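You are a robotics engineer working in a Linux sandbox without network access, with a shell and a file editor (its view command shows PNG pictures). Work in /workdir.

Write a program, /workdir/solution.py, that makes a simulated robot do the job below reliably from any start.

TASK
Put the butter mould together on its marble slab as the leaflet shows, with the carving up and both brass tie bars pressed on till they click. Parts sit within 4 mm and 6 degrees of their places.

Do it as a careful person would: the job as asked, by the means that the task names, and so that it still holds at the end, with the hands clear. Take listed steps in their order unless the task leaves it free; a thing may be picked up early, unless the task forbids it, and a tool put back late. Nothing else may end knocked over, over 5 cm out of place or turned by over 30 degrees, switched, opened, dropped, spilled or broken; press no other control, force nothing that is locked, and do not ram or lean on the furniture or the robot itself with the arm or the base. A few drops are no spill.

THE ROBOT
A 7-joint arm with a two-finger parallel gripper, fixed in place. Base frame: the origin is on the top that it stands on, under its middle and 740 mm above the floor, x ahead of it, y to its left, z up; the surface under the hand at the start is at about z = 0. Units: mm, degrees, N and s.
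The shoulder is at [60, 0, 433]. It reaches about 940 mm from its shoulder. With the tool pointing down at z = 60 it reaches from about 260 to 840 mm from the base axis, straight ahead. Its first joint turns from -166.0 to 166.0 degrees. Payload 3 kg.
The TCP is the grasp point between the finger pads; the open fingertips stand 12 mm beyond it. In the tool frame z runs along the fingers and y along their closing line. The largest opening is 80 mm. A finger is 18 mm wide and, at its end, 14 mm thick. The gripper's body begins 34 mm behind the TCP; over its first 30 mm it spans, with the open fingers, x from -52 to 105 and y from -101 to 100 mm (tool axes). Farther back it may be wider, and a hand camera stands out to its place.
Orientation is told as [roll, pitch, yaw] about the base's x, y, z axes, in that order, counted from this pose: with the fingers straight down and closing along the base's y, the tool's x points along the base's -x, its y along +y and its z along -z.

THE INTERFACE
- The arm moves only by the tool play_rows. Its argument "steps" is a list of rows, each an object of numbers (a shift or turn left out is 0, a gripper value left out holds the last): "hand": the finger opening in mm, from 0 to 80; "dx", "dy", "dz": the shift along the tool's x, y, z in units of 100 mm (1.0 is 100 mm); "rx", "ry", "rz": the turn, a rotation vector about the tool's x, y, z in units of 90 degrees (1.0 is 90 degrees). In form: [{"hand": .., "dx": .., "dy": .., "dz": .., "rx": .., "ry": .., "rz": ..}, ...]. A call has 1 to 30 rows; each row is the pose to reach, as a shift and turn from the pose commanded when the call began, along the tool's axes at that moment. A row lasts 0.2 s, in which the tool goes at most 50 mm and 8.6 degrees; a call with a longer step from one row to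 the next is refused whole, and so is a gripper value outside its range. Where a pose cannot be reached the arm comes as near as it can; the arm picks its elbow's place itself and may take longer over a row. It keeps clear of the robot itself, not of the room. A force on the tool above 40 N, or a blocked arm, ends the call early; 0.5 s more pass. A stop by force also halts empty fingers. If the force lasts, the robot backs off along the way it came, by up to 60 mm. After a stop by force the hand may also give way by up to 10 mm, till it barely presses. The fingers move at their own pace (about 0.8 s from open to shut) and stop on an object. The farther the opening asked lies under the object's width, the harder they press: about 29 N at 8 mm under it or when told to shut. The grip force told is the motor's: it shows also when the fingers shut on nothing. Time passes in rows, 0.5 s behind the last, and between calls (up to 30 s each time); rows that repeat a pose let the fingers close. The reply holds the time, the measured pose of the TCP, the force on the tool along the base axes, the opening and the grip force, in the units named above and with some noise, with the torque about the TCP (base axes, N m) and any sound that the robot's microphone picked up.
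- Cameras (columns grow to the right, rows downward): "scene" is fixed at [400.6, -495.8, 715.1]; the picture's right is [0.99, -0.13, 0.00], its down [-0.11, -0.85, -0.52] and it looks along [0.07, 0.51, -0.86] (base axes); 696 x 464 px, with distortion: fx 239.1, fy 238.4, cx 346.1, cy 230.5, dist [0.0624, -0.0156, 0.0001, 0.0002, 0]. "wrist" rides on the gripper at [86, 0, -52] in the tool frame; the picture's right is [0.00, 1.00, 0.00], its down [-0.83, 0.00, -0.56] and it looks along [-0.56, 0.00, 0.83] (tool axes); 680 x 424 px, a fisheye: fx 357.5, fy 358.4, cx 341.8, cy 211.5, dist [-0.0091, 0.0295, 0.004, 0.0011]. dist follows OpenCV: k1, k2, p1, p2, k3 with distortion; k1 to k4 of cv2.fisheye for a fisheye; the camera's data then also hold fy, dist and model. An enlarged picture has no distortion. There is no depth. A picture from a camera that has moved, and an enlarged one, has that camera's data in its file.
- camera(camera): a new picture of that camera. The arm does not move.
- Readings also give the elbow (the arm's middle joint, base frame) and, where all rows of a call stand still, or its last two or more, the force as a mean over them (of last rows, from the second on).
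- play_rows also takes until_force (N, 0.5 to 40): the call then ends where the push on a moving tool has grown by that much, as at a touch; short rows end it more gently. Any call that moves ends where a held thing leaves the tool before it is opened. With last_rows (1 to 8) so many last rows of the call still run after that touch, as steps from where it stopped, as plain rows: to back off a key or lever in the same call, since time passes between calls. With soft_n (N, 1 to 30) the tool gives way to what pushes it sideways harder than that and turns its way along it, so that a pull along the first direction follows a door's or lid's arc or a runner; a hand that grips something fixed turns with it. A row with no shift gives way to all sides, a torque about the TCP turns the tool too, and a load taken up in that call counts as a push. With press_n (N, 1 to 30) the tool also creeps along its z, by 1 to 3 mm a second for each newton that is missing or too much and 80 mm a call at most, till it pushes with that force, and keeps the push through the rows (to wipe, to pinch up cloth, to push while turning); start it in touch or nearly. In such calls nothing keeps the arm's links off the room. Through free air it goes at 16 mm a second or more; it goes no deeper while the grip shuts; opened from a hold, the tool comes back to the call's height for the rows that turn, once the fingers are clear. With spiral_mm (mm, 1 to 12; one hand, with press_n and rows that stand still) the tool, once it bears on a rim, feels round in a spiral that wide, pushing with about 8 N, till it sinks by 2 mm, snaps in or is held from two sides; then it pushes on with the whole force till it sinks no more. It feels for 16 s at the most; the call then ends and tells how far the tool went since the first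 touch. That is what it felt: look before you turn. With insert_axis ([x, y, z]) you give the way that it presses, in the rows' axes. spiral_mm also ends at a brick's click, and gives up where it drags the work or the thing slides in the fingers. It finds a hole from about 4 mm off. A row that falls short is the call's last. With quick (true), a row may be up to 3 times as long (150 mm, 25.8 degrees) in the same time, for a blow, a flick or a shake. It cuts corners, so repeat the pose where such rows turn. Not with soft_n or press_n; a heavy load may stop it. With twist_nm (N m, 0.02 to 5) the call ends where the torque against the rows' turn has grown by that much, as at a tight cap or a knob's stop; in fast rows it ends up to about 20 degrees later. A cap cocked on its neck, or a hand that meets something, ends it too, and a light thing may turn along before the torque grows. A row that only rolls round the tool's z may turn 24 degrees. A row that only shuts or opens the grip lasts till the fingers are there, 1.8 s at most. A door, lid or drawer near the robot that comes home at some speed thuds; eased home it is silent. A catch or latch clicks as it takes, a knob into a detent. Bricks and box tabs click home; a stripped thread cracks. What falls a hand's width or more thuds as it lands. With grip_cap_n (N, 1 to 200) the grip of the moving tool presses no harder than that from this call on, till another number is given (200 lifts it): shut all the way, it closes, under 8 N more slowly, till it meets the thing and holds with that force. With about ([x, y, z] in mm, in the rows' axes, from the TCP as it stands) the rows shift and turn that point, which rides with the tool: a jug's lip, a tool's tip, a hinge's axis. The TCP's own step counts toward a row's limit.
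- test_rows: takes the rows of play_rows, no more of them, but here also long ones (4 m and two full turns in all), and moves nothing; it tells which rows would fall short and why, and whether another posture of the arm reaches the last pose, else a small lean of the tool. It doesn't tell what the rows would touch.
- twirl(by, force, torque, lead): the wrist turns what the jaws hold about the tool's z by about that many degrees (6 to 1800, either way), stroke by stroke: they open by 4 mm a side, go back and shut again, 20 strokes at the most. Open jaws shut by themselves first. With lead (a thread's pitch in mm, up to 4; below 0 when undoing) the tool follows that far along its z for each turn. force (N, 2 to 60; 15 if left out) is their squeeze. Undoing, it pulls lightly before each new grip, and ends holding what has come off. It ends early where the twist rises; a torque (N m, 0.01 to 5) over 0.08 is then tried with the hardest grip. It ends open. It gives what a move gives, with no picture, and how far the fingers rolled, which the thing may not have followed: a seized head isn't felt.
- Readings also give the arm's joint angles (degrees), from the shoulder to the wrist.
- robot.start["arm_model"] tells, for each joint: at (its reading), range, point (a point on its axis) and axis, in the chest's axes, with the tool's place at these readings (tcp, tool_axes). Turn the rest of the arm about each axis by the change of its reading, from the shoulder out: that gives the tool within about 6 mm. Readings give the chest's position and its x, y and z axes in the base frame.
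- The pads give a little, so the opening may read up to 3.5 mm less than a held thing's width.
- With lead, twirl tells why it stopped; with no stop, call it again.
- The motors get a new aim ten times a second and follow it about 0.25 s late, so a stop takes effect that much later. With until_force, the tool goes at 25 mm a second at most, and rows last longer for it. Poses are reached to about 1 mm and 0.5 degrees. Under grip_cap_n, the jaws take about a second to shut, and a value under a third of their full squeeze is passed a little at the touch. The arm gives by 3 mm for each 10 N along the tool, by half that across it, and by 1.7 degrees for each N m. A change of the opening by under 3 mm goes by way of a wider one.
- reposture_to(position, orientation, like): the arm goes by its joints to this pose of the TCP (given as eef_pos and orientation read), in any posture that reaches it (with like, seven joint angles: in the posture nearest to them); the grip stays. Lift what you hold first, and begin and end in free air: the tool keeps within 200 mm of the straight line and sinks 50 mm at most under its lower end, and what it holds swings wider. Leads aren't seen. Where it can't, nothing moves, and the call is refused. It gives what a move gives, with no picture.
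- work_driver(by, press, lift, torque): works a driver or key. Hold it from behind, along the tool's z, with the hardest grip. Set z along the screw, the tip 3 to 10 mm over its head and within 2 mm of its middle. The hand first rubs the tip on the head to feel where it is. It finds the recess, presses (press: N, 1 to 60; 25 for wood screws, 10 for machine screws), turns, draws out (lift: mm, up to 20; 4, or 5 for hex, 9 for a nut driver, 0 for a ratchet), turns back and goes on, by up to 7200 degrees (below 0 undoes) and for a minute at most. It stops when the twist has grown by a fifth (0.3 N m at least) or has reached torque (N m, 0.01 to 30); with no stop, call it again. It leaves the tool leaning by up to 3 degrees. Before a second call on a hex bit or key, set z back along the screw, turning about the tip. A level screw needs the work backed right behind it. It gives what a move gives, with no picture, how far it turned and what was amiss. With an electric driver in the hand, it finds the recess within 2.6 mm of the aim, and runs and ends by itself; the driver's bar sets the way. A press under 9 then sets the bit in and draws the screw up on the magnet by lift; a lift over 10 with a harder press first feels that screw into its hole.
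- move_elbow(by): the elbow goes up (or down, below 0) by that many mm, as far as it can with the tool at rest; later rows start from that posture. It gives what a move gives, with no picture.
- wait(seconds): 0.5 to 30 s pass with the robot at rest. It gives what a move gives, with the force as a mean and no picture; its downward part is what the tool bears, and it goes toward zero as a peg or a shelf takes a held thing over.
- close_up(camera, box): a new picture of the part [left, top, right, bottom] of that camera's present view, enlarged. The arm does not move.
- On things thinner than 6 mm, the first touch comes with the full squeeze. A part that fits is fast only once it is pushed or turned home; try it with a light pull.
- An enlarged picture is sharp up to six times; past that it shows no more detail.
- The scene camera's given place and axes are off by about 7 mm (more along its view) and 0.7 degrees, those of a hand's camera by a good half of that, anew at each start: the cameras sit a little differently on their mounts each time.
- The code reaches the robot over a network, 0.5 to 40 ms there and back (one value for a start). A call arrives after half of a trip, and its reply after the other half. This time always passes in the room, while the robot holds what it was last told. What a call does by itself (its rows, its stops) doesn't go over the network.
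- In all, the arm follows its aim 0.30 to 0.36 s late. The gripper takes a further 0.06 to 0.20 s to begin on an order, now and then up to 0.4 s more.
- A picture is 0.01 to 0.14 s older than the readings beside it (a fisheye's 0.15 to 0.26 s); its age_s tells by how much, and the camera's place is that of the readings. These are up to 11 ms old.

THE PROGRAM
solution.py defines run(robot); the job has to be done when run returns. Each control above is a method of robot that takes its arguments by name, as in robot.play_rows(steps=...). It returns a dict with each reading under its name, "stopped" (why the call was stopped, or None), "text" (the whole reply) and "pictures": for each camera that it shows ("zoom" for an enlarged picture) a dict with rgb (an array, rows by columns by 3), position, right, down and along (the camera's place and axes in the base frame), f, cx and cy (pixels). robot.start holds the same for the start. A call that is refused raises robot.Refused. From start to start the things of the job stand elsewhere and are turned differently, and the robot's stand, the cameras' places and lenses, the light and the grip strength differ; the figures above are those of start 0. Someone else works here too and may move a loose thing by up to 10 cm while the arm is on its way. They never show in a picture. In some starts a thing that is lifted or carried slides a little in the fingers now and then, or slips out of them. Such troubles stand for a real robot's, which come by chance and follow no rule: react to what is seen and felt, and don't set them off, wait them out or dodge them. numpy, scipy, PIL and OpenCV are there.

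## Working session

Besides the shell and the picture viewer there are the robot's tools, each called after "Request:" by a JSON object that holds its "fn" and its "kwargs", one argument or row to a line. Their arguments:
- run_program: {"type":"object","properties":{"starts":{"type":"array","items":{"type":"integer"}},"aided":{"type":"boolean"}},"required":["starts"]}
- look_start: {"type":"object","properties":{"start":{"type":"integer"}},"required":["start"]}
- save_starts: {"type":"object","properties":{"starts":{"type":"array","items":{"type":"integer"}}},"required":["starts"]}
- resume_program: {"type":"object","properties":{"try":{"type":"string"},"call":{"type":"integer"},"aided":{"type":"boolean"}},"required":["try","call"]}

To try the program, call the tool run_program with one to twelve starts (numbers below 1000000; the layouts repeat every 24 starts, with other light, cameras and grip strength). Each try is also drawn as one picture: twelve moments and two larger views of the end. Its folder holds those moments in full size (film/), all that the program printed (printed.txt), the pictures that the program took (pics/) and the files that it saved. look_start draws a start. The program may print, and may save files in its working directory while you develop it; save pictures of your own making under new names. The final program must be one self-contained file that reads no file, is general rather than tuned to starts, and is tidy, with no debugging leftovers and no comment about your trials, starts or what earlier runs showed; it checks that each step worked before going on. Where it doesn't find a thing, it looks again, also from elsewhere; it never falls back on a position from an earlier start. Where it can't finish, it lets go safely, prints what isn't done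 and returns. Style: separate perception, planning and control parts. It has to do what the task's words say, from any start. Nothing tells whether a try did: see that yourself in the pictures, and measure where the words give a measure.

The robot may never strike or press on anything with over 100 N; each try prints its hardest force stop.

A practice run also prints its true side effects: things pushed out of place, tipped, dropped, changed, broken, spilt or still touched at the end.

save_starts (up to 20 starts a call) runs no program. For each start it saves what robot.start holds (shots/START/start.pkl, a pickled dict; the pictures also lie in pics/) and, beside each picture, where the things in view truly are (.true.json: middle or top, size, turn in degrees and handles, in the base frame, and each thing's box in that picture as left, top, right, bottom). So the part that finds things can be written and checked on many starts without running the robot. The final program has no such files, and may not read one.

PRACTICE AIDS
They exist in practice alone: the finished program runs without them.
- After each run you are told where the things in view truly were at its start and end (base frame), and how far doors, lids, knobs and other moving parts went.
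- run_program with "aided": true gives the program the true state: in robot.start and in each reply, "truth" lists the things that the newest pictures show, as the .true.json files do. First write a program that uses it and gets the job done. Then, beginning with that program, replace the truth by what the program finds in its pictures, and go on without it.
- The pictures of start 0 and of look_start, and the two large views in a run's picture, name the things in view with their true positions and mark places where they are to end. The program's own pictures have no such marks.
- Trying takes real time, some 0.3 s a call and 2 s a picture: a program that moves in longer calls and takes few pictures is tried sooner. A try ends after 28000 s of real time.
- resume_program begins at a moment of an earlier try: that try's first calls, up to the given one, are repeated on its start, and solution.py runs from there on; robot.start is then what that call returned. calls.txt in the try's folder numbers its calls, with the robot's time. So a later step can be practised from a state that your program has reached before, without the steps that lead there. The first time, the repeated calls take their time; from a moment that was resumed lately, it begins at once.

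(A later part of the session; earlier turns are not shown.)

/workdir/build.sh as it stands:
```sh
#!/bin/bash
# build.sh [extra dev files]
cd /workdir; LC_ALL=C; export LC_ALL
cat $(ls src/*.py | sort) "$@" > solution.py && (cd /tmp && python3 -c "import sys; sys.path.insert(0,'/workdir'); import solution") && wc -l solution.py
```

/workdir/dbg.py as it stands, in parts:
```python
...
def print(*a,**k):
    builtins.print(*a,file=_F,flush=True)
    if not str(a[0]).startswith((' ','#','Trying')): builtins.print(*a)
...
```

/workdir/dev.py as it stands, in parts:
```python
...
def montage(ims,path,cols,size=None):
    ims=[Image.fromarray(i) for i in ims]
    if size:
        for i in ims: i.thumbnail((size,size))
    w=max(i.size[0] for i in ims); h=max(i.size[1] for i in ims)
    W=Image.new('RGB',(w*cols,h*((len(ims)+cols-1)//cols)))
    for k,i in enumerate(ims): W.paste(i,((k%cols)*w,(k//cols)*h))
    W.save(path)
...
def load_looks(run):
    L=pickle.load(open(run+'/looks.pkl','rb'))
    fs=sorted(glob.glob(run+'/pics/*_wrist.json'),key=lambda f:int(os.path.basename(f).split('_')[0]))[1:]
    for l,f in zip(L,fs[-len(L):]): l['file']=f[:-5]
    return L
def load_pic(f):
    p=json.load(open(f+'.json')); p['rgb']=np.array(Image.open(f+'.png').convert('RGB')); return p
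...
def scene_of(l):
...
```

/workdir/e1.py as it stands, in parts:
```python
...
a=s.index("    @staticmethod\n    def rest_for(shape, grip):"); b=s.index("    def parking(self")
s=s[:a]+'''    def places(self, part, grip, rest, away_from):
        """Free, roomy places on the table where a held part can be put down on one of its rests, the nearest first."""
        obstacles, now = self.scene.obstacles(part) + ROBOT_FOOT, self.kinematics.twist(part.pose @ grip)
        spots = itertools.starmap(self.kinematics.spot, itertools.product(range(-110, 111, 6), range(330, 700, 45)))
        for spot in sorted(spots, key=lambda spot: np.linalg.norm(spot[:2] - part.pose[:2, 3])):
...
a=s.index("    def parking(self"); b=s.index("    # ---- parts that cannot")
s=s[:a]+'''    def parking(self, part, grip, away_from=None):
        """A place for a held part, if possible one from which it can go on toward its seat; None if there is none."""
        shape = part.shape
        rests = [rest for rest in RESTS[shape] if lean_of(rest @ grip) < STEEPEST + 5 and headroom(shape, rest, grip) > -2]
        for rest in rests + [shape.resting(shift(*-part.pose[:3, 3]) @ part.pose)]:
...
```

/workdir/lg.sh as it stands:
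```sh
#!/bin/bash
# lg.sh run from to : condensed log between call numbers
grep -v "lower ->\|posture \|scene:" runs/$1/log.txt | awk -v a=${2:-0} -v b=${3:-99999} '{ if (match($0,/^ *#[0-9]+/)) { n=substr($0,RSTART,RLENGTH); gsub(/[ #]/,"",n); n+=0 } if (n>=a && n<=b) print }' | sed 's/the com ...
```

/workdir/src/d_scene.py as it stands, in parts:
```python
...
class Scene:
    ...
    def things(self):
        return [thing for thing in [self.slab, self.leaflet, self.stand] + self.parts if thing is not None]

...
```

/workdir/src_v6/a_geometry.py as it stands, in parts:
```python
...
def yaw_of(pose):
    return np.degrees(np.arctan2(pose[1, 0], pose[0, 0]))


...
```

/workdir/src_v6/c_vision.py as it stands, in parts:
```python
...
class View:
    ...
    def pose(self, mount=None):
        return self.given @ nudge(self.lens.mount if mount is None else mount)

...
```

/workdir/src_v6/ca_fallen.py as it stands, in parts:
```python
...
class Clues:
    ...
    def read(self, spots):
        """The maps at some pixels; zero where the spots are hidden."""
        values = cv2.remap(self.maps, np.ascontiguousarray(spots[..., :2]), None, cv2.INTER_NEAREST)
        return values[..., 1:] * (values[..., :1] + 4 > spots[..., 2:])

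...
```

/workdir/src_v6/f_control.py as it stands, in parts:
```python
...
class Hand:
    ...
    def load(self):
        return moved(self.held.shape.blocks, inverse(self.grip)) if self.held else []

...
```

```bash
cd /workdir; cat src/f_control.py
```

```text
# ======================================================================================
# Control
# ======================================================================================


class Trouble(Exception):
    """A step did not work."""


class Slip(Trouble):
    """The held part has left the fingers."""


class Arm:
    """The robot's own controls, in terms of poses."""

    ROW_TURN = 7.0
    ROWS = 30

    def __init__(self, robot):
        self.robot = robot
        self.clicks = 0         # how many catches were heard to take, less those heard to come loose
        self.read(robot.start)

    def read(self, reply):
        self.pose = shift(*reply["eef_pos"])
        self.pose[:3, :3] = Rotation.from_euler("xyz", reply["orientation"], degrees=True).as_matrix()
        self.pose = self.pose @ TOOL_DOWN
        self.joints = np.array(reply["joint angles"], float)
        self.opening = reply["opening"]
        self.stopped = reply.get("stopped")
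        sounds = " ".join(line for line in reply["text"].splitlines() if line.startswith("heard"))
        self.clicks += sounds.count("snap") + sounds.count("click") - sounds.count("pop")

    def ask(self, control, **arguments):
        try:
            return control(**arguments)
        except self.robot.Refused as refusal:
            raise Trouble(f"the robot refused: {refusal}") from None

    def rest(self):
        self.read(self.ask(self.robot.wait, seconds=0.5))

    def picture(self):
        """A picture of the hand's camera, taken once the arm has come to rest."""
        self.rest()
        return self.ask(self.robot.camera, camera="wrist")["pictures"]["wrist"]

    def enlarged(self, box):
        return self.ask(self.robot.close_up, camera="wrist", box=box)["pictures"]["zoom"]

    def play(self, steps, hand=None, **options):
        """Runs rows, given as poses in the tool's present frame."""
        rows = []
        for step in steps:
            values = np.r_[step[:3, 3] / 100, rotation_vector(step) / 90]
            rows.append(dict(zip(("dx", "dy", "dz", "rx", "ry", "rz"), values.tolist())))
            if hand is not None:
                rows[-1]["hand"] = float(hand)
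        self.read(self.ask(self.robot.play_rows, steps=rows, **options))

    def grip(self, opening):
        self.play([np.eye(4)] * 4, min(opening, WIDEST))

    def glide(self, target, stride=15.0, **options):
        """Goes straight to the target, `stride` mm a row; tells whether it got there without being stopped."""
        while True:
            step = inverse(self.pose) @ target
            distance, angle = gap(self.pose, target)
            count = int(np.ceil(max(distance / stride, angle / min(self.ROW_TURN, stride), 1)))
            self.play([blend(np.eye(4), step, (row + 1) / count) for row in range(min(count, self.ROWS))], **options)
            left = gap(self.pose, target)[0]
            if self.stopped or (left < 6 and count <= self.ROWS) or left > distance - stride:
                return not self.stopped and left < 6

    def follow(self, poses):
        """Goes through poses that are one row apart; tells whether it got to the end."""
        for leg in np.array_split(poses, -(-len(poses) // 24)) if poses else ():
            self.play([inverse(self.pose) @ pose for pose in leg])
            if self.stopped or not is_near(self.pose, leg[-1], 6, 1.4):
                return False
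        return True

    def settle(self, target, tolerance, **options):
        """Takes out the error that joint friction leaves after a move; tells whether nothing stopped it."""
        for _ in range(6):
            if is_near(self.pose, target, tolerance, 0.7 * tolerance):
                break
            if not self.glide(blend(self.pose, target, 0.7), 4, **options):
                return False
        return True

    def swing(self, pose, joints):
        """Goes by the joints, if the robot finds a way."""
        orientation = Rotation.from_matrix((pose @ TOOL_DOWN)[:3, :3]).as_euler("xyz", degrees=True)
        with suppress(self.robot.Refused):
            self.read(self.robot.reposture_to(position=pose[:3, 3].tolist(), orientation=orientation.tolist(),
                                              like=joints.tolist()))

    def vertical(self):
        """The way down, in the tool's frame."""
        return (-self.pose[2, :3]).tolist()


class Hand:
    """Moves about, looks, and takes and puts parts; it knows what it holds."""

    def __init__(self, robot, scene, planner):
        self.arm = Arm(robot)
        self.scene = scene
        self.planner = planner
        self.lens = Lens()
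        self.held = None        # the part between the fingers
        self.grip = None        # the tool's pose in that part's frame
        self.held_up = None     # the place where it met something, till it has looked there

    def load(self):
        return moved(self.held.shape.blocks, inverse(self.grip)) if self.held else []

    def clearance(self):
        return self.planner.clearance(self.arm.opening, self.held, load=self.load())

    def check_hold(self):
        """Keeps the held part's pose up to date, and notices when it is gone."""
        if self.held:
            self.held.pose = self.arm.pose @ inverse(self.grip)
            if self.arm.opening < 0.6 * width_at(self.held.shape, self.grip):
                part, self.held = self.held, None
                self.scene.forget(part)
                self.arm.grip(0)
                raise Slip(f"the {part.shape.name} slipped out of the fingers")

    # ---- moving

    def check_way(self, arrived):
        if not arrived:
            self.arm.rest()
        self.check_hold()
        if not arrived:
            self.held_up = self.arm.pose[:3, 3]
            raise Trouble("the hand was held up on its way")

    def move(self, target, stride=15.0, **options):
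        self.check_way(self.arm.glide(target, stride, **options))

    def settle(self, target, tolerance):
        self.check_way(self.arm.settle(target, tolerance, until_force=8))

    def rise(self, height):
        self.move(shift(z=height) @ self.arm.pose, 8)

    def back_off(self):
        """Draws the open hand back from a part; if the arm cannot go that way, upward."""
        start = self.arm.pose
        ways = (start @ shift(z=-HOVER), shift(z=HOVER) @ start @ shift(z=-HOVER / 2), shift(z=1.5 * HOVER) @ start)
        self.check_way(any(self.arm.glide(target, 8) for target in ways))

    def set_opening(self, opening):
        """Sets the empty fingers; if something is in their way, they first get clear of it."""
        self.arm.grip(opening)
        if self.arm.opening > opening + 3:
            self.arm.grip(self.arm.opening + RELEASE)
            self.back_off()
            self.arm.grip(opening)

    def travel(self, goal):
        """Goes to a pose by a way that keeps clear of the known things."""
        clearance = self.clearance()
        way_in = clearance.way_out(goal)
        if way_in is None:
            raise Trouble("there is no way to the next pose")
        if is_near(self.arm.pose, goal, 60, 25) and clearance.can_glide([self.arm.pose, goal]):
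            way_in = [goal, goal]
        else:
            self.cruise(way_in[-1], clearance)
        for corner in way_in[-2::-1]:
            if not is_near(self.arm.pose, corner, 2, 1):
                self.move(corner, 10, **({"until_force": 12} if clearance.lowest(corner) < CRUISE - 5 else {}))

    def cruise(self, pose, clearance):
        """Gets out into the open and goes to a roomy pose; if the arm keeps falling short, from a plain posture."""
        for attempt in range(4):
            for corner in (clearance.way_out(self.arm.pose) or [self.arm.pose, shift(z=40) @ self.arm.pose])[1:]:
                if not is_near(self.arm.pose, corner, 2, 1):
                    self.arm.glide(corner, 15)
                    self.check_hold()
            if attempt == 2:
                self.swing(clearance.unfolding(self.arm.joints))
            route = clearance.route(self.arm.pose, pose)
            arrived = route is not None and self.arm.follow(route)
            self.check_way(not (route and self.arm.stopped))
            self.straighten(clearance)
            if arrived:
                return
        raise Trouble("the arm finds no way")

    def straighten(self, clearance):
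        """Takes out, in small steps and with the tool at rest, the twist that the arm gathers as it follows rows."""
        pose, joints = self.arm.pose, clearance.posture(self.arm.pose)
        if joints is not None:
            count = int(np.abs(joints - self.arm.joints).max() / 30 + 0.5)
            self.swing((pose, like) for like in np.linspace(self.arm.joints, joints, count + 1)[1:])

    def swing(self, stations):
        """Goes by the joints through some poses, each in a given posture."""
        for pose, joints in stations:
            self.arm.swing(pose, joints)
            self.check_hold()

    # ---- looking

    def look(self):
        picture = self.arm.picture()
        self.check_hold()
        view = View(picture, self.lens, moved(finger_blocks(self.arm.opening), self.arm.pose) + ROBOT_FOOT)
        self.scene.check_parts(view, self.held)
        return view

    def look_closely(self, view, points):
        """An enlargement of the part of the present view that shows the points."""
        pixels = view.project(points)
        low = np.maximum(pixels.min(axis=0) - 12, 0)
        high = np.minimum(pixels.max(axis=0) + 12, (view.width, view.height))
        return View(self.arm.enlarged([int(value) for value in (*low, *high)]), self.lens, view.covers)

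    def look_from(self, pose):
        self.travel(pose)
        return self.look().behind(moved(self.load(), self.arm.pose))

    def look_at(self, target, distance, swerve=0.0, pitch=10.0):
        """A view of a point from about this distance, or None; the heading is counted from the way outward."""
        bearing = self.planner.kinematics.bearing(target)
        pose = self.clearance().viewpoint(target, distance, bearing + swerve, pitch)
        return None if pose is None else self.look_from(pose)

    def look_at_held(self):
        """Measures how the held part sits between the fingers; gives the view."""
        view = self.look()
        if self.scene.locate_held(self.held, self.arm.pose, [view]):
            self.grip = inverse(self.held.pose) @ self.arm.pose
        else:
            self.arm.grip(0)
            self.check_hold()
        return view

    # ---- handling parts

    def take(self, grasp):
        """From its hover pose, grasps a part and lifts it."""
        part, pick = grasp.part, grasp.pick()
        self.move(pick @ shift(z=-0.6 * HOVER), 5, until_force=8)
        self.settle(pick @ shift(z=-0.6 * HOVER), 1.2)
        if self.arm.glide(pick, 3, until_force=6):
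            self.arm.settle(pick, 0.8, until_force=8)
        self.check_way(is_near(self.arm.pose, pick, 3.5, 3))
        self.arm.grip(0)
        if self.arm.stopped:
            self.arm.glide(shift(z=2) @ self.arm.pose, 2)
            self.arm.grip(0)
        if self.arm.stopped or abs(self.arm.opening - grasp.width()) > 4:
            self.arm.grip(max(grasp.opening(), self.arm.opening + RELEASE))
            self.scene.forget(part)
            self.back_off()
            raise Trouble(f"the fingers missed the {part.shape.name}")
        error = inverse(pick) @ self.arm.pose
        self.held, self.grip = part, grasp.grip @ shift(error[0, 3], 0, error[2, 3])
        self.move(shift(z=25) @ self.arm.pose, 4)
        self.move(shift(z=HOVER) @ pick, 10)

    def let_go(self):
        part, self.held = self.held, None
        self.arm.grip(width_at(part.shape, self.grip) + RELEASE)

    def lower(self, target, depth, stride, force):
        """Goes straight down till the hand is `depth` under the target, or meets something; tells the height left."""
        start = (self.arm.pose - target)[2, 3]
        for height in np.linspace(start, -depth, int(np.ceil(abs(start + depth) / (12 * stride))) + 1)[1:]:
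            aim = blend(shift(z=target[2, 3] - self.arm.pose[2, 3]) @ self.arm.pose, target, 0.6)
            self.arm.glide(shift(z=height) @ aim, stride, until_force=force)
            self.check_hold()
            if self.arm.stopped:
                break
        return (self.arm.pose - target)[2, 3]

    def feel_in(self):
        """Feels for the opening under the held part; tells whether it did so without straying."""
        start = self.arm.pose
        self.arm.play([np.eye(4)] * 3, press_n=5, spiral_mm=3.5, insert_axis=self.arm.vertical())
        self.check_hold()
        return np.linalg.norm((self.arm.pose - start)[:2, 3]) < 6

    def enter(self, target, entry):
        """Lowers the held part into a seat that begins `entry` above the target; tells whether it went in."""
        slack = min(5, entry - 4)
        if self.lower(shift(z=entry) @ target, 4, 0.9, 4) > -3 and self.arm.stopped and not self.feel_in():
            return False
        return self.lower(target, 4, 1.5, 8) < slack or (self.feel_in() and self.lower(target, 4, 1.5, 8) < slack + 1)

    def put_down(self, place):
        """From above it, sets the held part down at a place on the table."""
        part, target = self.held, place @ self.grip
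        self.lower(shift(z=10) @ target, 0, 5, 5)
        if not self.arm.stopped:
            self.settle(shift(z=10) @ target, 0.6)
            self.lower(target, 10, 1.0, 3)
        height = (self.arm.pose - target)[2, 3]
        self.let_go()
        part.pose = settled(part.shape, place)
        if part.misses or abs(height) > 4 or lowest(part.blocks()) > 0.5 or np.abs(part.pose[2, :3]).max() < 0.999:
            self.scene.forget(part)
        self.back_off()

    def put_down_here(self):
        """Sets the held part on whatever is under it."""
        self.put_down(shift(z=-lowest(self.held.blocks())) @ self.held.pose)

    def drag(self, touch, step):
        """Presses on a part's top and draws it along, as long as the fingertips stay on it and nothing stops them."""
        self.lower(touch, 8, 1.0, 4)
        stride = 2.5 * self.arm.pose[:3, :3].T @ unit(step)
        rows = [shift(*count * stride) for count in (0, 0, 1, 2, 3, 4, 5, 6)]
        for _ in range(round(np.linalg.norm(step) / 15)):
            if self.arm.pose[2, 3] < touch[2, 3] - 6:
                break
            self.arm.play(rows, press_n=8, insert_axis=self.arm.vertical())
            if self.arm.stopped:
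                break

    def slide(self, slide):
        """From its hover pose, moves a part along the table with the shut fingertips."""
        part, touch = slide.part, slide.part.pose @ slide.touch
        self.move(shift(z=15) @ touch, 4, until_force=6)
        if slide.on_top:
            self.drag(touch, slide.step)
        else:
            self.move(touch, 2, until_force=4)
            self.arm.glide(shift(*slide.step) @ touch, 3, until_force=8)
            self.arm.glide(shift(*-4 * unit(slide.step)) @ self.arm.pose, 2)
        part.pose = shift(*(self.arm.pose - touch)[:2, 3]) @ part.pose
        self.scene.forget(part)
        self.rise(40)

    def press_on(self, touch, force):
        """Presses with the shut fingertips where the pose `touch` has them; tells how far above it they stopped."""
        self.set_opening(0)
        self.travel(shift(z=40) @ touch)
        self.lower(shift(z=12) @ touch, 0, 3, 5)
        height = self.lower(touch, 12, 1.2, force)
        self.rise(40 - height)
        return height
```

```bash
cd /workdir; ./build.sh dbg.py; cat tr.sh chk.py
```

```text
2825 solution.py
#!/bin/bash
# tr.sh runs : troubles only
for r in "$@"; do echo "== $r"; ./lg.sh $r | grep "Trying\|FORCED\|fallen\|put_down\|press_home\|slide(\|No \|blocked\|above 40\|While\|find_mould\|orient\|meet the\|REFUSED\|check_parts" | awk '{k=$0; if (index($0,"fallen")) {sub(/.*true/,"",k)} else if (index($0,"orient")) {k="o" int(NR/8)} else {gsub(/^ *#[0-9]+ (t[0-9]+)?/,"",k); k=substr(k,1,45)}; c[k]++; if (c[k]<=(index($0,"Trying")?3:1)) print}' | cut -c1-${W:-140} | head -${N:-30}; done
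import sys,glob,json,os
import numpy as np,cv2
from PIL import Image
sys.path.insert(0,'/workdir')
from dev import *
# last wrist picture, and the last one before the press goes in, cropped round the slab
def pics(run): return sorted(glob.glob(run+'/pics/*_wrist.json'),key=lambda f:int(os.path.basename(f).split('_')[0]))
ims=[]
for arg in sys.argv[1:]:
    run,x,y=arg.split(':'); c=np.array([float(x),float(y),45.]); fs=pics('runs/'+run); row=[]
    def crop(f):
        v=View(load_pic(f[:-5]),Lens(),[]); d=np.linalg.norm(v.eye()-c)
        if not v.sees(c[None],margin=10)[0] or d>420: return None
        q=v.project(c[None])[0]; R=int(357*120/d); M=np.float32([[100/R,0,100-q[0]*100/R],[0,100/R,100-q[1]*100/R]])
        return cv2.warpAffine(v.rgb.astype(np.uint8),M*1.5,(300,300))
    cs=[i for i in map(crop,fs[len(fs)//3:]) if i is not None]
    mid=cs[len(cs)//3]; last=cs[-2].copy(); cv2.putText(last,run[4:],(4,18),0,0.6,(255,255,0),2); ims+=[last,mid]
montage(ims,'v/a.png',6)
```

Request:
{"fn": "run_program", "kwargs": {
  "starts": [144,145,146,147,148,149,150,151,152,153,154,155]
}}

```text
start 144: the program ran to its end; ended at 1466 s after 675 calls; force stops 2, the hardest at 40 N; side effects: none; picture: runs/039_start144/film.png
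truly, at the start (base frame, mm): marble slab middle [324.0, 112.0, 43.0], turned 135.0 degrees; carved plate middle [229.0, -33.0, 8.0], turned -141.0 degrees; grooved side board middle [574.0, 355.0, 32.0], turned 138.0 degrees; dark end board middle [507.0, 280.0, 32.0], turned -132.0 degrees; grooved side board middle [539.0, 316.0, 32.0], turned 138.0 degrees; dark end board middle [478.0, 247.0, 32.0], turned -132.0 degrees; butter press middle [386.0, -247.0, 37.0], turned 66.0 degrees; brass tie bar middle [180.0, -217.0, 8.0], turned -162.0 degrees; brass tie bar middle [108.0, -327.0, 8.0], turned 56.0 degrees; board stand middle [526.0, 301.0, 9.0], turned -132.0 degrees
truly, at the end (base frame, mm): marble slab middle [322.0, 111.0, 43.0], turned 136.0 degrees; carved plate middle [322.0, 111.0, 32.0], turned -44.0 degrees; grooved side board middle [349.0, 139.0, 50.0], turned 136.0 degrees; dark end board middle [278.0, 152.0, 50.0], turned 137.0 degrees; grooved side board middle [294.0, 82.0, 50.0], turned -44.0 degrees; dark end board middle [364.0, 68.0, 50.0], turned -43.0 degrees; butter press middle [322.0, 110.0, 77.0], turned 135.0 degrees; brass tie bar middle [376.0, 58.0, 84.0], turned 136.0 degrees; brass tie bar middle [269.0, 163.0, 84.0], turned 135.0 degrees; board stand middle [526.0, 301.0, 9.0], turned -132.0 degrees; butter mould leaflet middle [627.0, -67.0, 133.0], turned -127.0 degrees
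The butter mould is put together.
END calls 675 t 1466.4 cpu 312

start 145: the program ran to its end; ended at 1361 s after 689 calls; force stops 1, the hardest at 40 N; side effects: none; picture: runs/039_start145/film.png
truly, at the start (base frame, mm): marble slab middle [250.0, 252.0, 43.0], turned -145.0 degrees; carved plate middle [216.0, 39.0, 8.0], turned -68.0 degrees; grooved side board middle [223.0, 685.0, 26.0], turned 0.0 degrees; dark end board middle [266.0, 463.0, 32.0], turned -87.0 degrees; grooved side board middle [465.0, 646.0, 26.0], turned 64.0 degrees; dark end board middle [268.0, 419.0, 32.0], turned -87.0 degrees; butter press middle [321.0, 38.0, 37.0], turned -100.0 degrees; brass tie bar middle [491.0, -26.0, 8.0], turned -62.0 degrees; brass tie bar middle [368.0, -87.0, 8.0], turned -145.0 degrees; butter mould leaflet middle [537.0, 278.0, 133.0], turned -99.0 degrees; board stand middle [265.0, 491.0, 9.0], turned -87.0 degrees
truly, at the end (base frame, mm): marble slab middle [275.0, 236.0, 43.0], turned -145.0 degrees; carved plate middle [275.0, 235.0, 32.0], turned -145.0 degrees; grooved side board middle [253.0, 268.0, 50.0], turned -145.0 degrees; dark end board middle [325.0, 270.0, 50.0], turned -146.0 degrees; grooved side board middle [298.0, 203.0, 50.0], turned 35.0 degrees; dark end board middle [227.0, 201.0, 50.0], turned -146.0 degrees; butter press middle [275.0, 234.0, 77.0], turned -145.0 degrees; brass tie bar middle [214.0, 193.0, 84.0], turned -144.0 degrees; brass tie bar middle [336.0, 279.0, 84.0], turned 36.0 degrees; butter mould leaflet middle [537.0, 278.0, 133.0], turned -99.0 degrees; board stand middle [265.0, 491.0, 9.0], turned -87.0 degrees
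The butter mould is put together.
END calls 689 t 1360.6 cpu 313

start 146: the program ran to its end; ended at 798 s after 451 calls; force stops 0; side effects: none; picture: runs/039_start146/film.png
truly, at the start (base frame, mm): marble slab middle [241.0, 528.0, 43.0], turned -177.0 degrees; carved plate middle [135.0, 333.0, 8.0], turned -76.0 degrees; grooved side board middle [175.0, 815.0, 32.0], turned -178.0 degrees; dark end board middle [178.0, 715.0, 32.0], turned -88.0 degrees; grooved side board middle [176.0, 763.0, 32.0], turned -178.0 degrees; dark end board middle [179.0, 672.0, 32.0], turned -88.0 degrees; butter press middle [365.0, 210.0, 37.0], turned 167.0 degrees; brass tie bar middle [359.0, 339.0, 8.0], turned -108.0 degrees; brass tie bar middle [297.0, 103.0, 8.0], turned 119.0 degrees; butter mould leaflet middle [534.0, 487.0, 133.0], turned -87.0 degrees
truly, at the end (base frame, mm): marble slab middle [307.0, 499.0, 43.0], turned -178.0 degrees; grooved side board middle [305.0, 538.0, 50.0], turned -178.0 degrees; dark end board middle [367.0, 500.0, 50.0], turned -178.0 degrees; grooved side board middle [308.0, 459.0, 50.0], turned 2.0 degrees; dark end board middle [247.0, 495.0, 50.0], turned -177.0 degrees; butter press middle [307.0, 498.0, 77.0], turned -178.0 degrees; brass tie bar middle [382.0, 502.0, 84.0], turned -177.0 degrees; brass tie bar middle [232.0, 495.0, 84.0], turned -178.0 degrees; butter mould leaflet middle [534.0, 487.0, 133.0], turned -87.0 degrees; board stand middle [177.0, 752.0, 9.0], turned -89.0 degrees
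The butter mould is put together.
END calls 451 t 797.6 cpu 134

start 147: the program ran to its end; ended at 655 s after 391 calls; force stops 0; side effects: none; picture: runs/039_start147/film.png
truly, at the start (base frame, mm): marble slab middle [407.0, 249.0, 43.0], turned -2.0 degrees; carved plate middle [596.0, 167.0, 8.0], turned -11.0 degrees; grooved side board middle [351.0, 373.0, 26.0], turned -168.0 degrees; dark end board middle [203.0, 280.0, 32.0], turned 0.0 degrees; grooved side board middle [28.0, 329.0, 26.0], turned -99.0 degrees; dark end board middle [247.0, 280.0, 32.0], turned 0.0 degrees; butter press middle [639.0, 327.0, 37.0], turned 15.0 degrees; brass tie bar middle [785.0, 317.0, 8.0], turned 158.0 degrees; brass tie bar middle [866.0, 83.0, 8.0], turned 60.0 degrees; butter mould leaflet middle [374.0, 535.0, 133.0], turned 1.0 degrees; board stand middle [175.0, 280.0, 9.0], turned 0.0 degrees
truly, at the end (base frame, mm): marble slab middle [407.0, 249.0, 43.0], turned -2.0 degrees; carved plate middle [406.0, 249.0, 32.0], turned -2.0 degrees; grooved side board middle [407.0, 288.0, 50.0], turned 178.0 degrees; dark end board middle [346.0, 250.0, 50.0], turned -1.0 degrees; grooved side board middle [405.0, 209.0, 50.0], turned -2.0 degrees; dark end board middle [466.0, 245.0, 50.0], turned -1.0 degrees; butter press middle [406.0, 247.0, 77.0], turned -2.0 degrees; brass tie bar middle [332.0, 252.0, 84.0], turned 178.0 degrees; brass tie bar middle [482.0, 246.0, 84.0], turned -2.0 degrees; board stand middle [172.0, 280.0, 9.0], turned 1.0 degrees; butter mould leaflet middle [374.0, 535.0, 133.0], turned 1.0 degrees
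The butter mould is put together.
END calls 391 t 654.6 cpu 99

start 148: the program ran to its end; ended at 853 s after 447 calls; force stops 0; side effects: none; picture: runs/039_start148/film.png
truly, at the start (base frame, mm): marble slab middle [347.0, 88.0, 43.0], turned -67.0 degrees; carved plate middle [245.0, -92.0, 8.0], turned -42.0 degrees; grooved side board middle [594.0, 296.0, 32.0], turned 170.0 degrees; dark end board middle [577.0, 198.0, 32.0], turned -100.0 degrees; grooved side board middle [585.0, 245.0, 32.0], turned 170.0 degrees; dark end board middle [569.0, 154.0, 32.0], turned -100.0 degrees; butter press middle [216.0, -226.0, 37.0], turned 176.0 degrees; brass tie bar middle [306.0, -394.0, 8.0], turned -139.0 degrees; brass tie bar middle [19.0, -229.0, 8.0], turned -131.0 degrees; butter mould leaflet middle [616.0, -110.0, 133.0], turned -141.0 degrees
truly, at the end (base frame, mm): marble slab middle [346.0, 87.0, 43.0], turned -67.0 degrees; carved plate middle [347.0, 88.0, 32.0], turned 113.0 degrees; grooved side board middle [382.0, 102.0, 50.0], turned 113.0 degrees; dark end board middle [370.0, 31.0, 50.0], turned -67.0 degrees; grooved side board middle [310.0, 72.0, 50.0], turned -67.0 degrees; dark end board middle [322.0, 142.0, 50.0], turned -67.0 degrees; butter press middle [347.0, 87.0, 77.0], turned -66.0 degrees; brass tie bar middle [316.0, 156.0, 84.0], turned -67.0 degrees; brass tie bar middle [376.0, 19.0, 84.0], turned -67.0 degrees; board stand middle [582.0, 224.0, 9.0], turned -100.0 degrees; butter mould leaflet middle [616.0, -110.0, 133.0], turned -141.0 degrees
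The butter mould is put together.
END calls 447 t 853.1 cpu 158

start 149: the program ran to its end; ended at 639 s after 404 calls; force stops 0; side effects: none; picture: runs/039_start149/film.png
truly, at the start (base frame, mm): marble slab middle [417.0, 114.0, 43.0], turned 152.0 degrees; carved plate middle [255.0, 16.0, 8.0], turned -157.0 degrees; grooved side board middle [515.0, 331.0, 26.0], turned 31.0 degrees; dark end board middle [684.0, 163.0, 32.0], turned -123.0 degrees; grooved side board middle [725.0, 452.0, 26.0], turned 113.0 degrees; dark end board middle [660.0, 126.0, 32.0], turned -123.0 degrees; butter press middle [346.0, -146.0, 37.0], turned 13.0 degrees; brass tie bar middle [181.0, -170.0, 8.0], turned -67.0 degrees; brass tie bar middle [284.0, -264.0, 8.0], turned 55.0 degrees; butter mould leaflet middle [590.0, -195.0, 133.0], turned -144.0 degrees
truly, at the end (base frame, mm): marble slab middle [393.0, 168.0, 43.0], turned 152.0 degrees; carved plate middle [393.0, 168.0, 32.0], turned -28.0 degrees; grooved side board middle [374.0, 133.0, 50.0], turned -28.0 degrees; dark end board middle [339.0, 196.0, 50.0], turned 153.0 degrees; grooved side board middle [411.0, 202.0, 50.0], turned 152.0 degrees; dark end board middle [445.0, 139.0, 50.0], turned 152.0 degrees; butter press middle [393.0, 168.0, 77.0], turned 152.0 degrees; brass tie bar middle [459.0, 132.0, 84.0], turned -28.0 degrees; brass tie bar middle [327.0, 203.0, 84.0], turned 152.0 degrees; board stand middle [700.0, 187.0, 9.0], turned -123.0 degrees; butter mould leaflet middle [590.0, -195.0, 133.0], turned -144.0 degrees
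The butter mould is put together.
END calls 404 t 638.7 cpu 65

start 150: the program ran to its end; ended at 657 s after 384 calls; force stops 0; side effects: none; picture: runs/039_start150/film.png
truly, at the start (base frame, mm): marble slab middle [347.0, -46.0, 43.0], turned -51.0 degrees; carved plate middle [371.0, -286.0, 8.0], turned -179.0 degrees; grooved side board middle [834.0, -289.0, 26.0], turned 145.0 degrees; dark end board middle [587.0, -270.0, 32.0], turned 158.0 degrees; grooved side board middle [790.0, -123.0, 26.0], turned -17.0 degrees; dark end board middle [547.0, -254.0, 32.0], turned 158.0 degrees; butter press middle [181.0, -265.0, 37.0], turned 148.0 degrees; brass tie bar middle [32.0, -175.0, 8.0], turned 164.0 degrees; brass tie bar middle [58.0, -345.0, 8.0], turned -133.0 degrees; butter mould leaflet middle [366.0, -504.0, 133.0], turned 174.0 degrees; board stand middle [613.0, -281.0, 9.0], turned 158.0 degrees
truly, at the end (base frame, mm): marble slab middle [347.0, -46.0, 43.0], turned -51.0 degrees; grooved side board middle [316.0, -71.0, 50.0], turned -51.0 degrees; dark end board middle [309.0, 0.0, 50.0], turned 129.0 degrees; grooved side board middle [378.0, -22.0, 50.0], turned 129.0 degrees; dark end board middle [384.0, -93.0, 50.0], turned 129.0 degrees; butter press middle [347.0, -46.0, 77.0], turned 129.0 degrees; brass tie bar middle [300.0, 13.0, 84.0], turned -51.0 degrees; brass tie bar middle [394.0, -105.0, 84.0], turned -51.0 degrees; board stand middle [613.0, -281.0, 9.0], turned 158.0 degrees
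The butter mould is put together.
END calls 384 t 657.1 cpu 86

start 151: the program ran to its end; ended at 792 s after 450 calls; force stops 0; side effects: none; picture: runs/039_start151/film.png
truly, at the start (base frame, mm): marble slab middle [410.0, 144.0, 43.0], turned -36.0 degrees; carved plate middle [252.0, 30.0, 8.0], turned -116.0 degrees; grooved side board middle [839.0, 259.0, 26.0], turned 153.0 degrees; dark end board middle [581.0, 269.0, 32.0], turned -140.0 degrees; grooved side board middle [617.0, 300.0, 32.0], turned 130.0 degrees; dark end board middle [547.0, 241.0, 32.0], turned -140.0 degrees; butter press middle [372.0, -103.0, 37.0], turned -121.0 degrees; brass tie bar middle [277.0, -237.0, 8.0], turned -111.0 degrees; brass tie bar middle [97.0, -314.0, 8.0], turned -123.0 degrees; board stand middle [602.0, 287.0, 9.0], turned -140.0 degrees
truly, at the end (base frame, mm): marble slab middle [496.0, 139.0, 43.0], turned -37.0 degrees; carved plate middle [496.0, 138.0, 32.0], turned -37.0 degrees; grooved side board middle [520.0, 169.0, 50.0], turned 143.0 degrees; dark end board middle [448.0, 174.0, 50.0], turned 142.0 degrees; grooved side board middle [472.0, 108.0, 50.0], turned -37.0 degrees; dark end board middle [543.0, 101.0, 50.0], turned -39.0 degrees; butter press middle [496.0, 139.0, 77.0], turned -37.0 degrees; brass tie bar middle [555.0, 93.0, 84.0], turned -37.0 degrees; brass tie bar middle [436.0, 184.0, 84.0], turned -38.0 degrees; board stand middle [602.0, 287.0, 9.0], turned -140.0 degrees; butter mould leaflet middle [652.0, -131.0, 133.0], turned -130.0 degrees
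The butter mould is put together.
END calls 450 t 792.1 cpu 113

start 152: the program ran to its end; ended at 1273 s after 380 calls; force stops 0; side effects: none; picture: runs/039_start152/film.png
truly, at the start (base frame, mm): marble slab middle [230.0, 491.0, 43.0], turned -89.0 degrees; carved plate middle [379.0, 367.0, 8.0], turned -95.0 degrees; grooved side board middle [237.0, 805.0, 32.0], turned -167.0 degrees; dark end board middle [260.0, 708.0, 32.0], turned -77.0 degrees; grooved side board middle [374.0, 596.0, 26.0], turned -105.0 degrees; dark end board middle [270.0, 665.0, 32.0], turned -77.0 degrees; butter press middle [349.0, 70.0, 37.0], turned -122.0 degrees; brass tie bar middle [461.0, 166.0, 8.0], turned 98.0 degrees; brass tie bar middle [204.0, 264.0, 8.0], turned 104.0 degrees; board stand middle [253.0, 735.0, 9.0], turned -77.0 degrees
truly, at the end (base frame, mm): marble slab middle [230.0, 491.0, 43.0], turned -89.0 degrees; carved plate middle [379.0, 367.0, 8.0], turned -95.0 degrees; grooved side board middle [237.0, 805.0, 32.0], turned -167.0 degrees; dark end board middle [260.0, 708.0, 32.0], turned -77.0 degrees; grooved side board middle [374.0, 596.0, 26.0], turned -105.0 degrees; dark end board middle [270.0, 665.0, 32.0], turned -77.0 degrees; butter press middle [349.0, 70.0, 37.0], turned -122.0 degrees; brass tie bar middle [461.0, 166.0, 8.0], turned 98.0 degrees; brass tie bar middle [204.0, 264.0, 8.0], turned 104.0 degrees; board stand middle [253.0, 735.0, 9.0], turned -77.0 degrees; butter mould leaflet middle [557.0, 431.0, 133.0], turned -97.0 degrees
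Not done: 1 carved plate not in place; 2 side board not in place; 2 end board not in place; 2 tie bar not in place; 1 butter press not in place; the last check
END calls 380 t 1272.7 cpu 1084

start 153: the program ran to its end; ended at 1015 s after 504 calls; force stops 0; side effects: none; picture: runs/039_start153/film.png
truly, at the start (base frame, mm): marble slab middle [407.0, 115.0, 43.0], turned -136.0 degrees; carved plate middle [334.0, -92.0, 8.0], turned -175.0 degrees; grooved side board middle [775.0, 316.0, 26.0], turned -56.0 degrees; dark end board middle [649.0, 184.0, 32.0], turned -114.0 degrees; grooved side board middle [551.0, 287.0, 26.0], turned -153.0 degrees; dark end board middle [630.0, 144.0, 32.0], turned -114.0 degrees; butter press middle [313.0, -278.0, 37.0], turned -154.0 degrees; brass tie bar middle [231.0, -188.0, 8.0], turned 143.0 degrees; brass tie bar middle [89.0, -252.0, 8.0], turned 39.0 degrees; board stand middle [660.0, 209.0, 9.0], turned -114.0 degrees
truly, at the end (base frame, mm): marble slab middle [407.0, 115.0, 43.0], turned -136.0 degrees; carved plate middle [407.0, 114.0, 32.0], turned -137.0 degrees; grooved side board middle [434.0, 86.0, 50.0], turned 44.0 degrees; dark end board middle [451.0, 155.0, 50.0], turned 44.0 degrees; grooved side board middle [380.0, 143.0, 50.0], turned 44.0 degrees; dark end board middle [365.0, 73.0, 50.0], turned 44.0 degrees; butter press middle [407.0, 115.0, 77.0], turned -136.0 degrees; brass tie bar middle [461.0, 167.0, 84.0], turned -136.0 degrees; brass tie bar middle [353.0, 63.0, 84.0], turned -136.0 degrees; butter mould leaflet middle [614.0, -113.0, 133.0], turned -136.0 degrees; board stand middle [660.0, 209.0, 9.0], turned -114.0 degrees
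The butter mould is put together.
END calls 504 t 1014.7 cpu 174

start 154: the program ran to its end; ended at 991 s after 486 calls; force stops 0; side effects: none; picture: runs/039_start154/film.png
truly, at the start (base frame, mm): marble slab middle [224.0, 322.0, 43.0], turned -170.0 degrees; carved plate middle [195.0, 87.0, 8.0], turned -72.0 degrees; grooved side board middle [373.0, 370.0, 26.0], turned -90.0 degrees; dark end board middle [263.0, 502.0, 32.0], turned -85.0 degrees; grooved side board middle [221.0, 702.0, 26.0], turned 157.0 degrees; dark end board middle [267.0, 458.0, 32.0], turned -85.0 degrees; butter press middle [362.0, 158.0, 37.0], turned -86.0 degrees; brass tie bar middle [324.0, 15.0, 8.0], turned 75.0 degrees; brass tie bar middle [269.0, -121.0, 8.0], turned -46.0 degrees; board stand middle [260.0, 530.0, 9.0], turned -85.0 degrees
truly, at the end (base frame, mm): marble slab middle [224.0, 321.0, 43.0], turned -169.0 degrees; carved plate middle [224.0, 321.0, 32.0], turned 11.0 degrees; grooved side board middle [217.0, 359.0, 50.0], turned -169.0 degrees; dark end board middle [166.0, 309.0, 50.0], turned 10.0 degrees; grooved side board middle [231.0, 282.0, 50.0], turned 11.0 degrees; dark end board middle [284.0, 330.0, 50.0], turned -170.0 degrees; butter press middle [226.0, 321.0, 77.0], turned 11.0 degrees; brass tie bar middle [150.0, 307.0, 84.0], turned -169.0 degrees; brass tie bar middle [298.0, 334.0, 84.0], turned 10.0 degrees; board stand middle [260.0, 529.0, 9.0], turned -85.0 degrees; butter mould leaflet middle [556.0, 192.0, 133.0], turned -88.0 degrees
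The butter mould is put together.
END calls 486 t 990.7 cpu 301

start 155: the program ran to its end; ended at 1031 s after 550 calls; force stops 0; side effects: none; picture: runs/039_start155/film.png
truly, at the start (base frame, mm): marble slab middle [490.0, 190.0, 43.0], turned -126.0 degrees; carved plate middle [200.0, 9.0, 8.0], turned 135.0 degrees; grooved side board middle [806.0, 423.0, 32.0], turned 137.0 degrees; dark end board middle [737.0, 351.0, 32.0], turned -133.0 degrees; grooved side board middle [519.0, 492.0, 26.0], turned 59.0 degrees; dark end board middle [707.0, 319.0, 32.0], turned -133.0 degrees; butter press middle [358.0, 16.0, 37.0], turned -144.0 degrees; brass tie bar middle [338.0, -141.0, 8.0], turned 6.0 degrees; brass tie bar middle [284.0, 125.0, 8.0], turned -65.0 degrees
truly, at the end (base frame, mm): marble slab middle [490.0, 190.0, 43.0], turned -126.0 degrees; grooved side board middle [459.0, 213.0, 50.0], turned -126.0 degrees; dark end board middle [527.0, 238.0, 50.0], turned -127.0 degrees; grooved side board middle [522.0, 167.0, 50.0], turned 54.0 degrees; dark end board middle [456.0, 141.0, 50.0], turned 54.0 degrees; butter press middle [490.0, 189.0, 77.0], turned -126.0 degrees; brass tie bar middle [534.0, 250.0, 84.0], turned 54.0 degrees; brass tie bar middle [446.0, 129.0, 84.0], turned 54.0 degrees; butter mould leaflet middle [725.0, 27.0, 133.0], turned -149.0 degrees; board stand middle [776.0, 391.0, 9.0], turned -134.0 degrees
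The butter mould is put together.
END calls 550 t 1031.2 cpu 185
```

```bash
cd /workdir; W=200 ./lg.sh 039_start152 0 130 | head -60; cat runs/039_start152/printed.txt | sort | uniq -c | sort -rn | head
```

```text
#0 t0 explore()
#1 t1 survey()
#42 t61 calibrate()
 carved plate -> True [ 0. -0.1 0. 0. 0. 0.1] sup 0.53 n699 d0.2
 butter press -> True [-1.7 -1. 0. 0. -0. -0. ] sup 0.61 n801 d0.2
#64 t97 take(G(carved plate at [379.1 366.2] grip [27. 0. 18.] [ 0. -0. 0.] roll 0))
 carved plate -> True [ 1.1 -1.1 0. -0. -0. -0.4] sup 0.82 n299 d0.1
 orient ['0.359', '0.000'] up [ 0. 0. 100.]
Trying again: the carved plate cannot be reached
#69 t113 search(carved plate, [380.2 367.1 20. ])
 stand moved [-6.7 -4.4 -0.7]
 fallen carved plate -> [380.1 367.7 8. ] att 2 up [ -0. -0. -100.] true None
 fallen carved plate -> [379.9 367.6 8. ] att 2 up [ 0. -0. -100.] true None
 orient ['0.000', '0.329'] up [ 0. 0. 100.]
Trying again: the carved plate cannot be reached
#90 t187 search(carved plate, [379.9 367.6 20. ])
 fallen carved plate -> [380.2 367.4 8. ] att 2 up [ -0. 0. -100.] true None
 fallen carved plate -> [380.1 367.4 8. ] att 2 up [ 0. -0. -100.] true None
 orient ['0.000', '0.341'] up [ 0. 0. 100.]
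Trying again: the carved plate cannot be reached
#113 t277 search(carved plate, [380.1 367.4 20. ])
 stand moved [8.1 0.8 0.4]
 fallen carved plate -> [380.1 367.6 8. ] att 2 up [ 0. -0. -100.] true None
 fallen carved plate -> [380. 367.5 8. ] att 2 up [ -0. 0. -100.] true None
 orient ['0.000', '0.339'] up [ -0. -0. 100.]
Trying again: the carved plate cannot be reached
      1 Not done: 1 carved plate not in place; 2 side board not in place; 2 end board not in place; 2 tie bar not in place; 1 butter press not in place; the last check
      1 END calls 380 t 1272.7 cpu 1084
```

```bash
cd /workdir; N=22 W=170 ./tr.sh 039_start144 039_start145
```

```text
== 039_start144
 orient ['0.307', '0.000'] up [ -0. -0. 100.]
#177 t314 press_home(side board)
Trying again: the end board slipped out of the fingers
 fallen end board -> [430.4 226.3 7. ] att 2 up [ 2. -99. 10.] true None
Trying again: the fingers missed the end board
#332 t679 put_down(P([364.6 324.4 5. ] -30))
Trying again: the end board slipped out of the fingers
#398 t852 put_down(P([364.6 279.4 34. ] -60))
 #408 play_rows pos [400.9, 418.3, 421.0] op 30.1: (row 19: the arm would meet the robot's body; short by 2.0 mm and 6.0 degrees)
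Trying again: the end board is no longer at its place
Trying again: the end board is no longer at its place
#505 t1169 put_down(P([351.6 301.9 52. ] 60))
#544 t1238 press_home(end board)
== 039_start145
#86 t167 put_down(P([ 320.1 -203.2 0. ] -30))
#94 t182 slide(Slide(carved plate at [216.4 37.6] by [83.5 33.5]))
 orient ['0.195', '0.000'] up [ 0. 0. 100.]
 fallen carved plate -> [295.8 70.5 8. ] att 2 up [ -0. -0. -100.] true None
Trying again: the slab was not seen at its place
#159 t396 find_mould()
#174 t424 put_down(P([131.1 505. 0. ] -90))
Trying again: the carved plate slipped out of the fingers
 orient ['0.325', '0.000'] up [ -0. 0. 100.]
 orient ['0.313', '0.000'] up [ -0. -0. 100.]
#372 t802 press_home(end board)
 #413 play_rows pos [221.3, 209.6, 71.5] op 9.3: (row 13: the arm would meet the robot's body; short by 4.0 mm and 0.0 degrees)
Trying again: the tie bar did not go in
 #519 REFUSED reposture_to it found no way there; nothing moved
#547 t1101 put_down(P([139.9 320.2 1.1] -120))
 orient ['-0.051', '-0.032', '0.000', '-0.053'] up [ 0. -0. 100.]
#676 t1322 press_home(tie bar)
```

View /workdir/runs/039_start152/film.png

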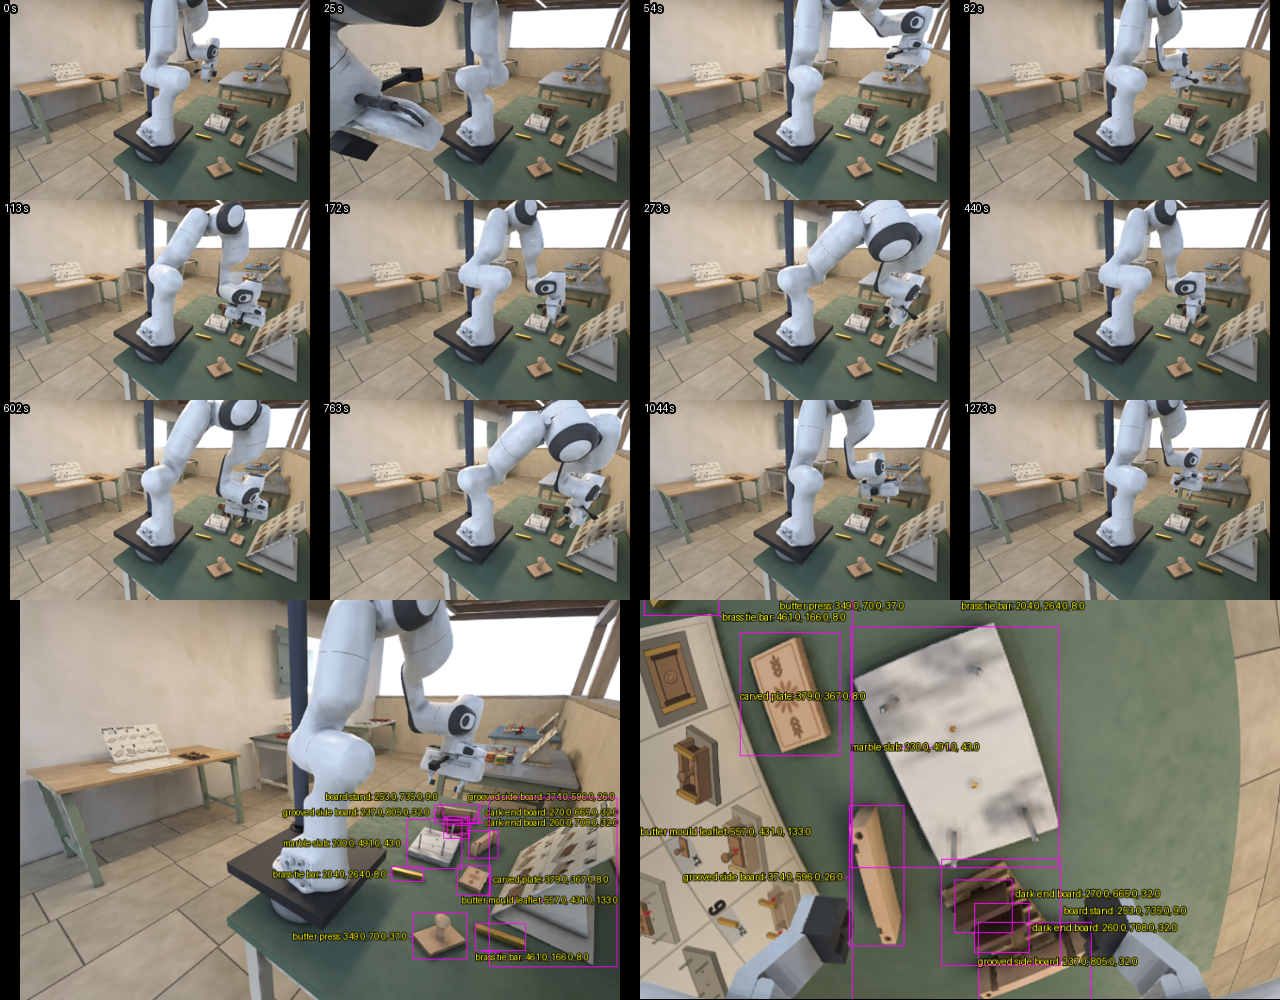

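```bash
cd /workdir; export OMP_NUM_THREADS=1 OPENBLAS_NUM_THREADS=1; grep -m1 "scene:" runs/039_start152/log.txt; cat > t26.py <<'E'
from dev import *
L=load_looks('runs/039_start152')
start=pickle.load(open('shots/0/start.pkl','rb'))
l=[l for l in L if l['n']>=64][1]
sc,_=scene_of(l)
for t in sc.things(): print(t.shape.name,t.pose[:3,3],round(yaw_of(t.pose)))
ims=[load_pic(l['file'])['rgb'] for l in L[:24]]
montage(ims,'v/a.png',6,300)
E
python t26.py
```

```text
     scene: marble slab [231. 491.  -0.] 92, leaflet [463. 451.   0.] -96, board stand [255. 735.  -0.] -76, side board [238. 805.   6.] -166, side board [375. 596.   0.] -105, end board [271. 665.   6.] 13, end board [261. 708.   6.] 13, tie bar [461. 165.   0.] 8, tie bar [205. 263.  -0.] 15, carved plate [379. 366.   0.] 85, butter press [351.  69.   0.] 58 mount [-0.9 -0.8 -6.2  0.1 -0.1  0.1]
marble slab [231.13 491.25  -0.  ] 92
leaflet [463. 451.   0.] -96
board stand [254.61 735.1   -0.  ] -76
side board [237.95 805.26   6.  ] -166
side board [375.2  595.75   0.  ] -105
end board [270.75 664.96   6.  ] 13
end board [261.02 707.92   6.  ] 13
tie bar [461.05 165.41   0.  ] 8
tie bar [205.36 263.31  -0.  ] 15
carved plate [379.09 366.15   0.  ] 85
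butter press [350.68  68.88   0.  ] 58
```

```bash
cd /workdir; export OMP_NUM_THREADS=1 OPENBLAS_NUM_THREADS=1; cat > t27.py <<'E'
from dev import *
out={}
for r in sorted(glob.glob('runs/0[23]*_start*')):
    try: L=pickle.load(open(r+'/looks.pkl','rb'))
    except Exception: continue
    n=int(r.split('start')[1])%24
    ls=[l for l in L if 'things' in l and len(l['things'])==11]
    if ls and ls[0]['n']<100 and not any(t[2] is not None or t[3] for t in ls[0]['things']):
        out.setdefault(n,[]).append((r,ls[0]['things']))
pickle.dump(out,open('layouts.pkl','wb'))
for n in sorted(out):
    ps=np.array([[*[t[1] for t in th if t[0]=='leaflet'][0][:2,3],yaw_of([t[1] for t in th if t[0]=='leaflet'][0])] for r,th in out[n]])
    print(n,len(ps),(ps.max(0)-ps.min(0)).round(),end=' | ')
E
python t27.py; python - <<'E'
import re
s=open('/workdir/dev_stress.py').read()
s=s.replace("base=dev_plan.true_scene\n","""LAY=pickle.load(open('layouts.pkl','rb'))
def base(n):
    sc,_=scene_of({'things':LAY[n][-1][1]}); sc.table_margin=lambda p:100
    return sc
""")
open('/workdir/dev_stress.py','w').write(s)
E
MODE=noise timeout 500 python dev_stress.py "range(72)"
```

```text
0 3 [3. 3. 0.] | 1 6 [12. 12.  0.] | 2 3 [3. 3. 0.] | 3 2 [6. 9. 3.] | 4 4 [12.  9.  0.] | 5 3 [9. 6. 3.] | 6 3 [0. 9. 0.] | 7 4 [3. 0. 3.] | 8 3 [3. 3. 0.] | 9 2 [0. 9. 0.] | 10 6 [9. 3. 3.] | 11 5 [15.  6.  0.] | 12 2 [0. 6. 3.] | 13 2 [3. 6. 0.] | 14 6 [15.  0.  0.] | 15 3 [12.  0.  3.] | 16 4 [3. 6. 0.] | 17 4 [6. 6. 0.] | 18 2 [0. 3. 0.] | 19 3 [12.  9.  3.] | 20 3 [3. 0. 0.] | 21 2 [3. 0. 0.] | 22 6 [6. 3. 0.] | 23 3 [3. 3. 0.] | 
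```

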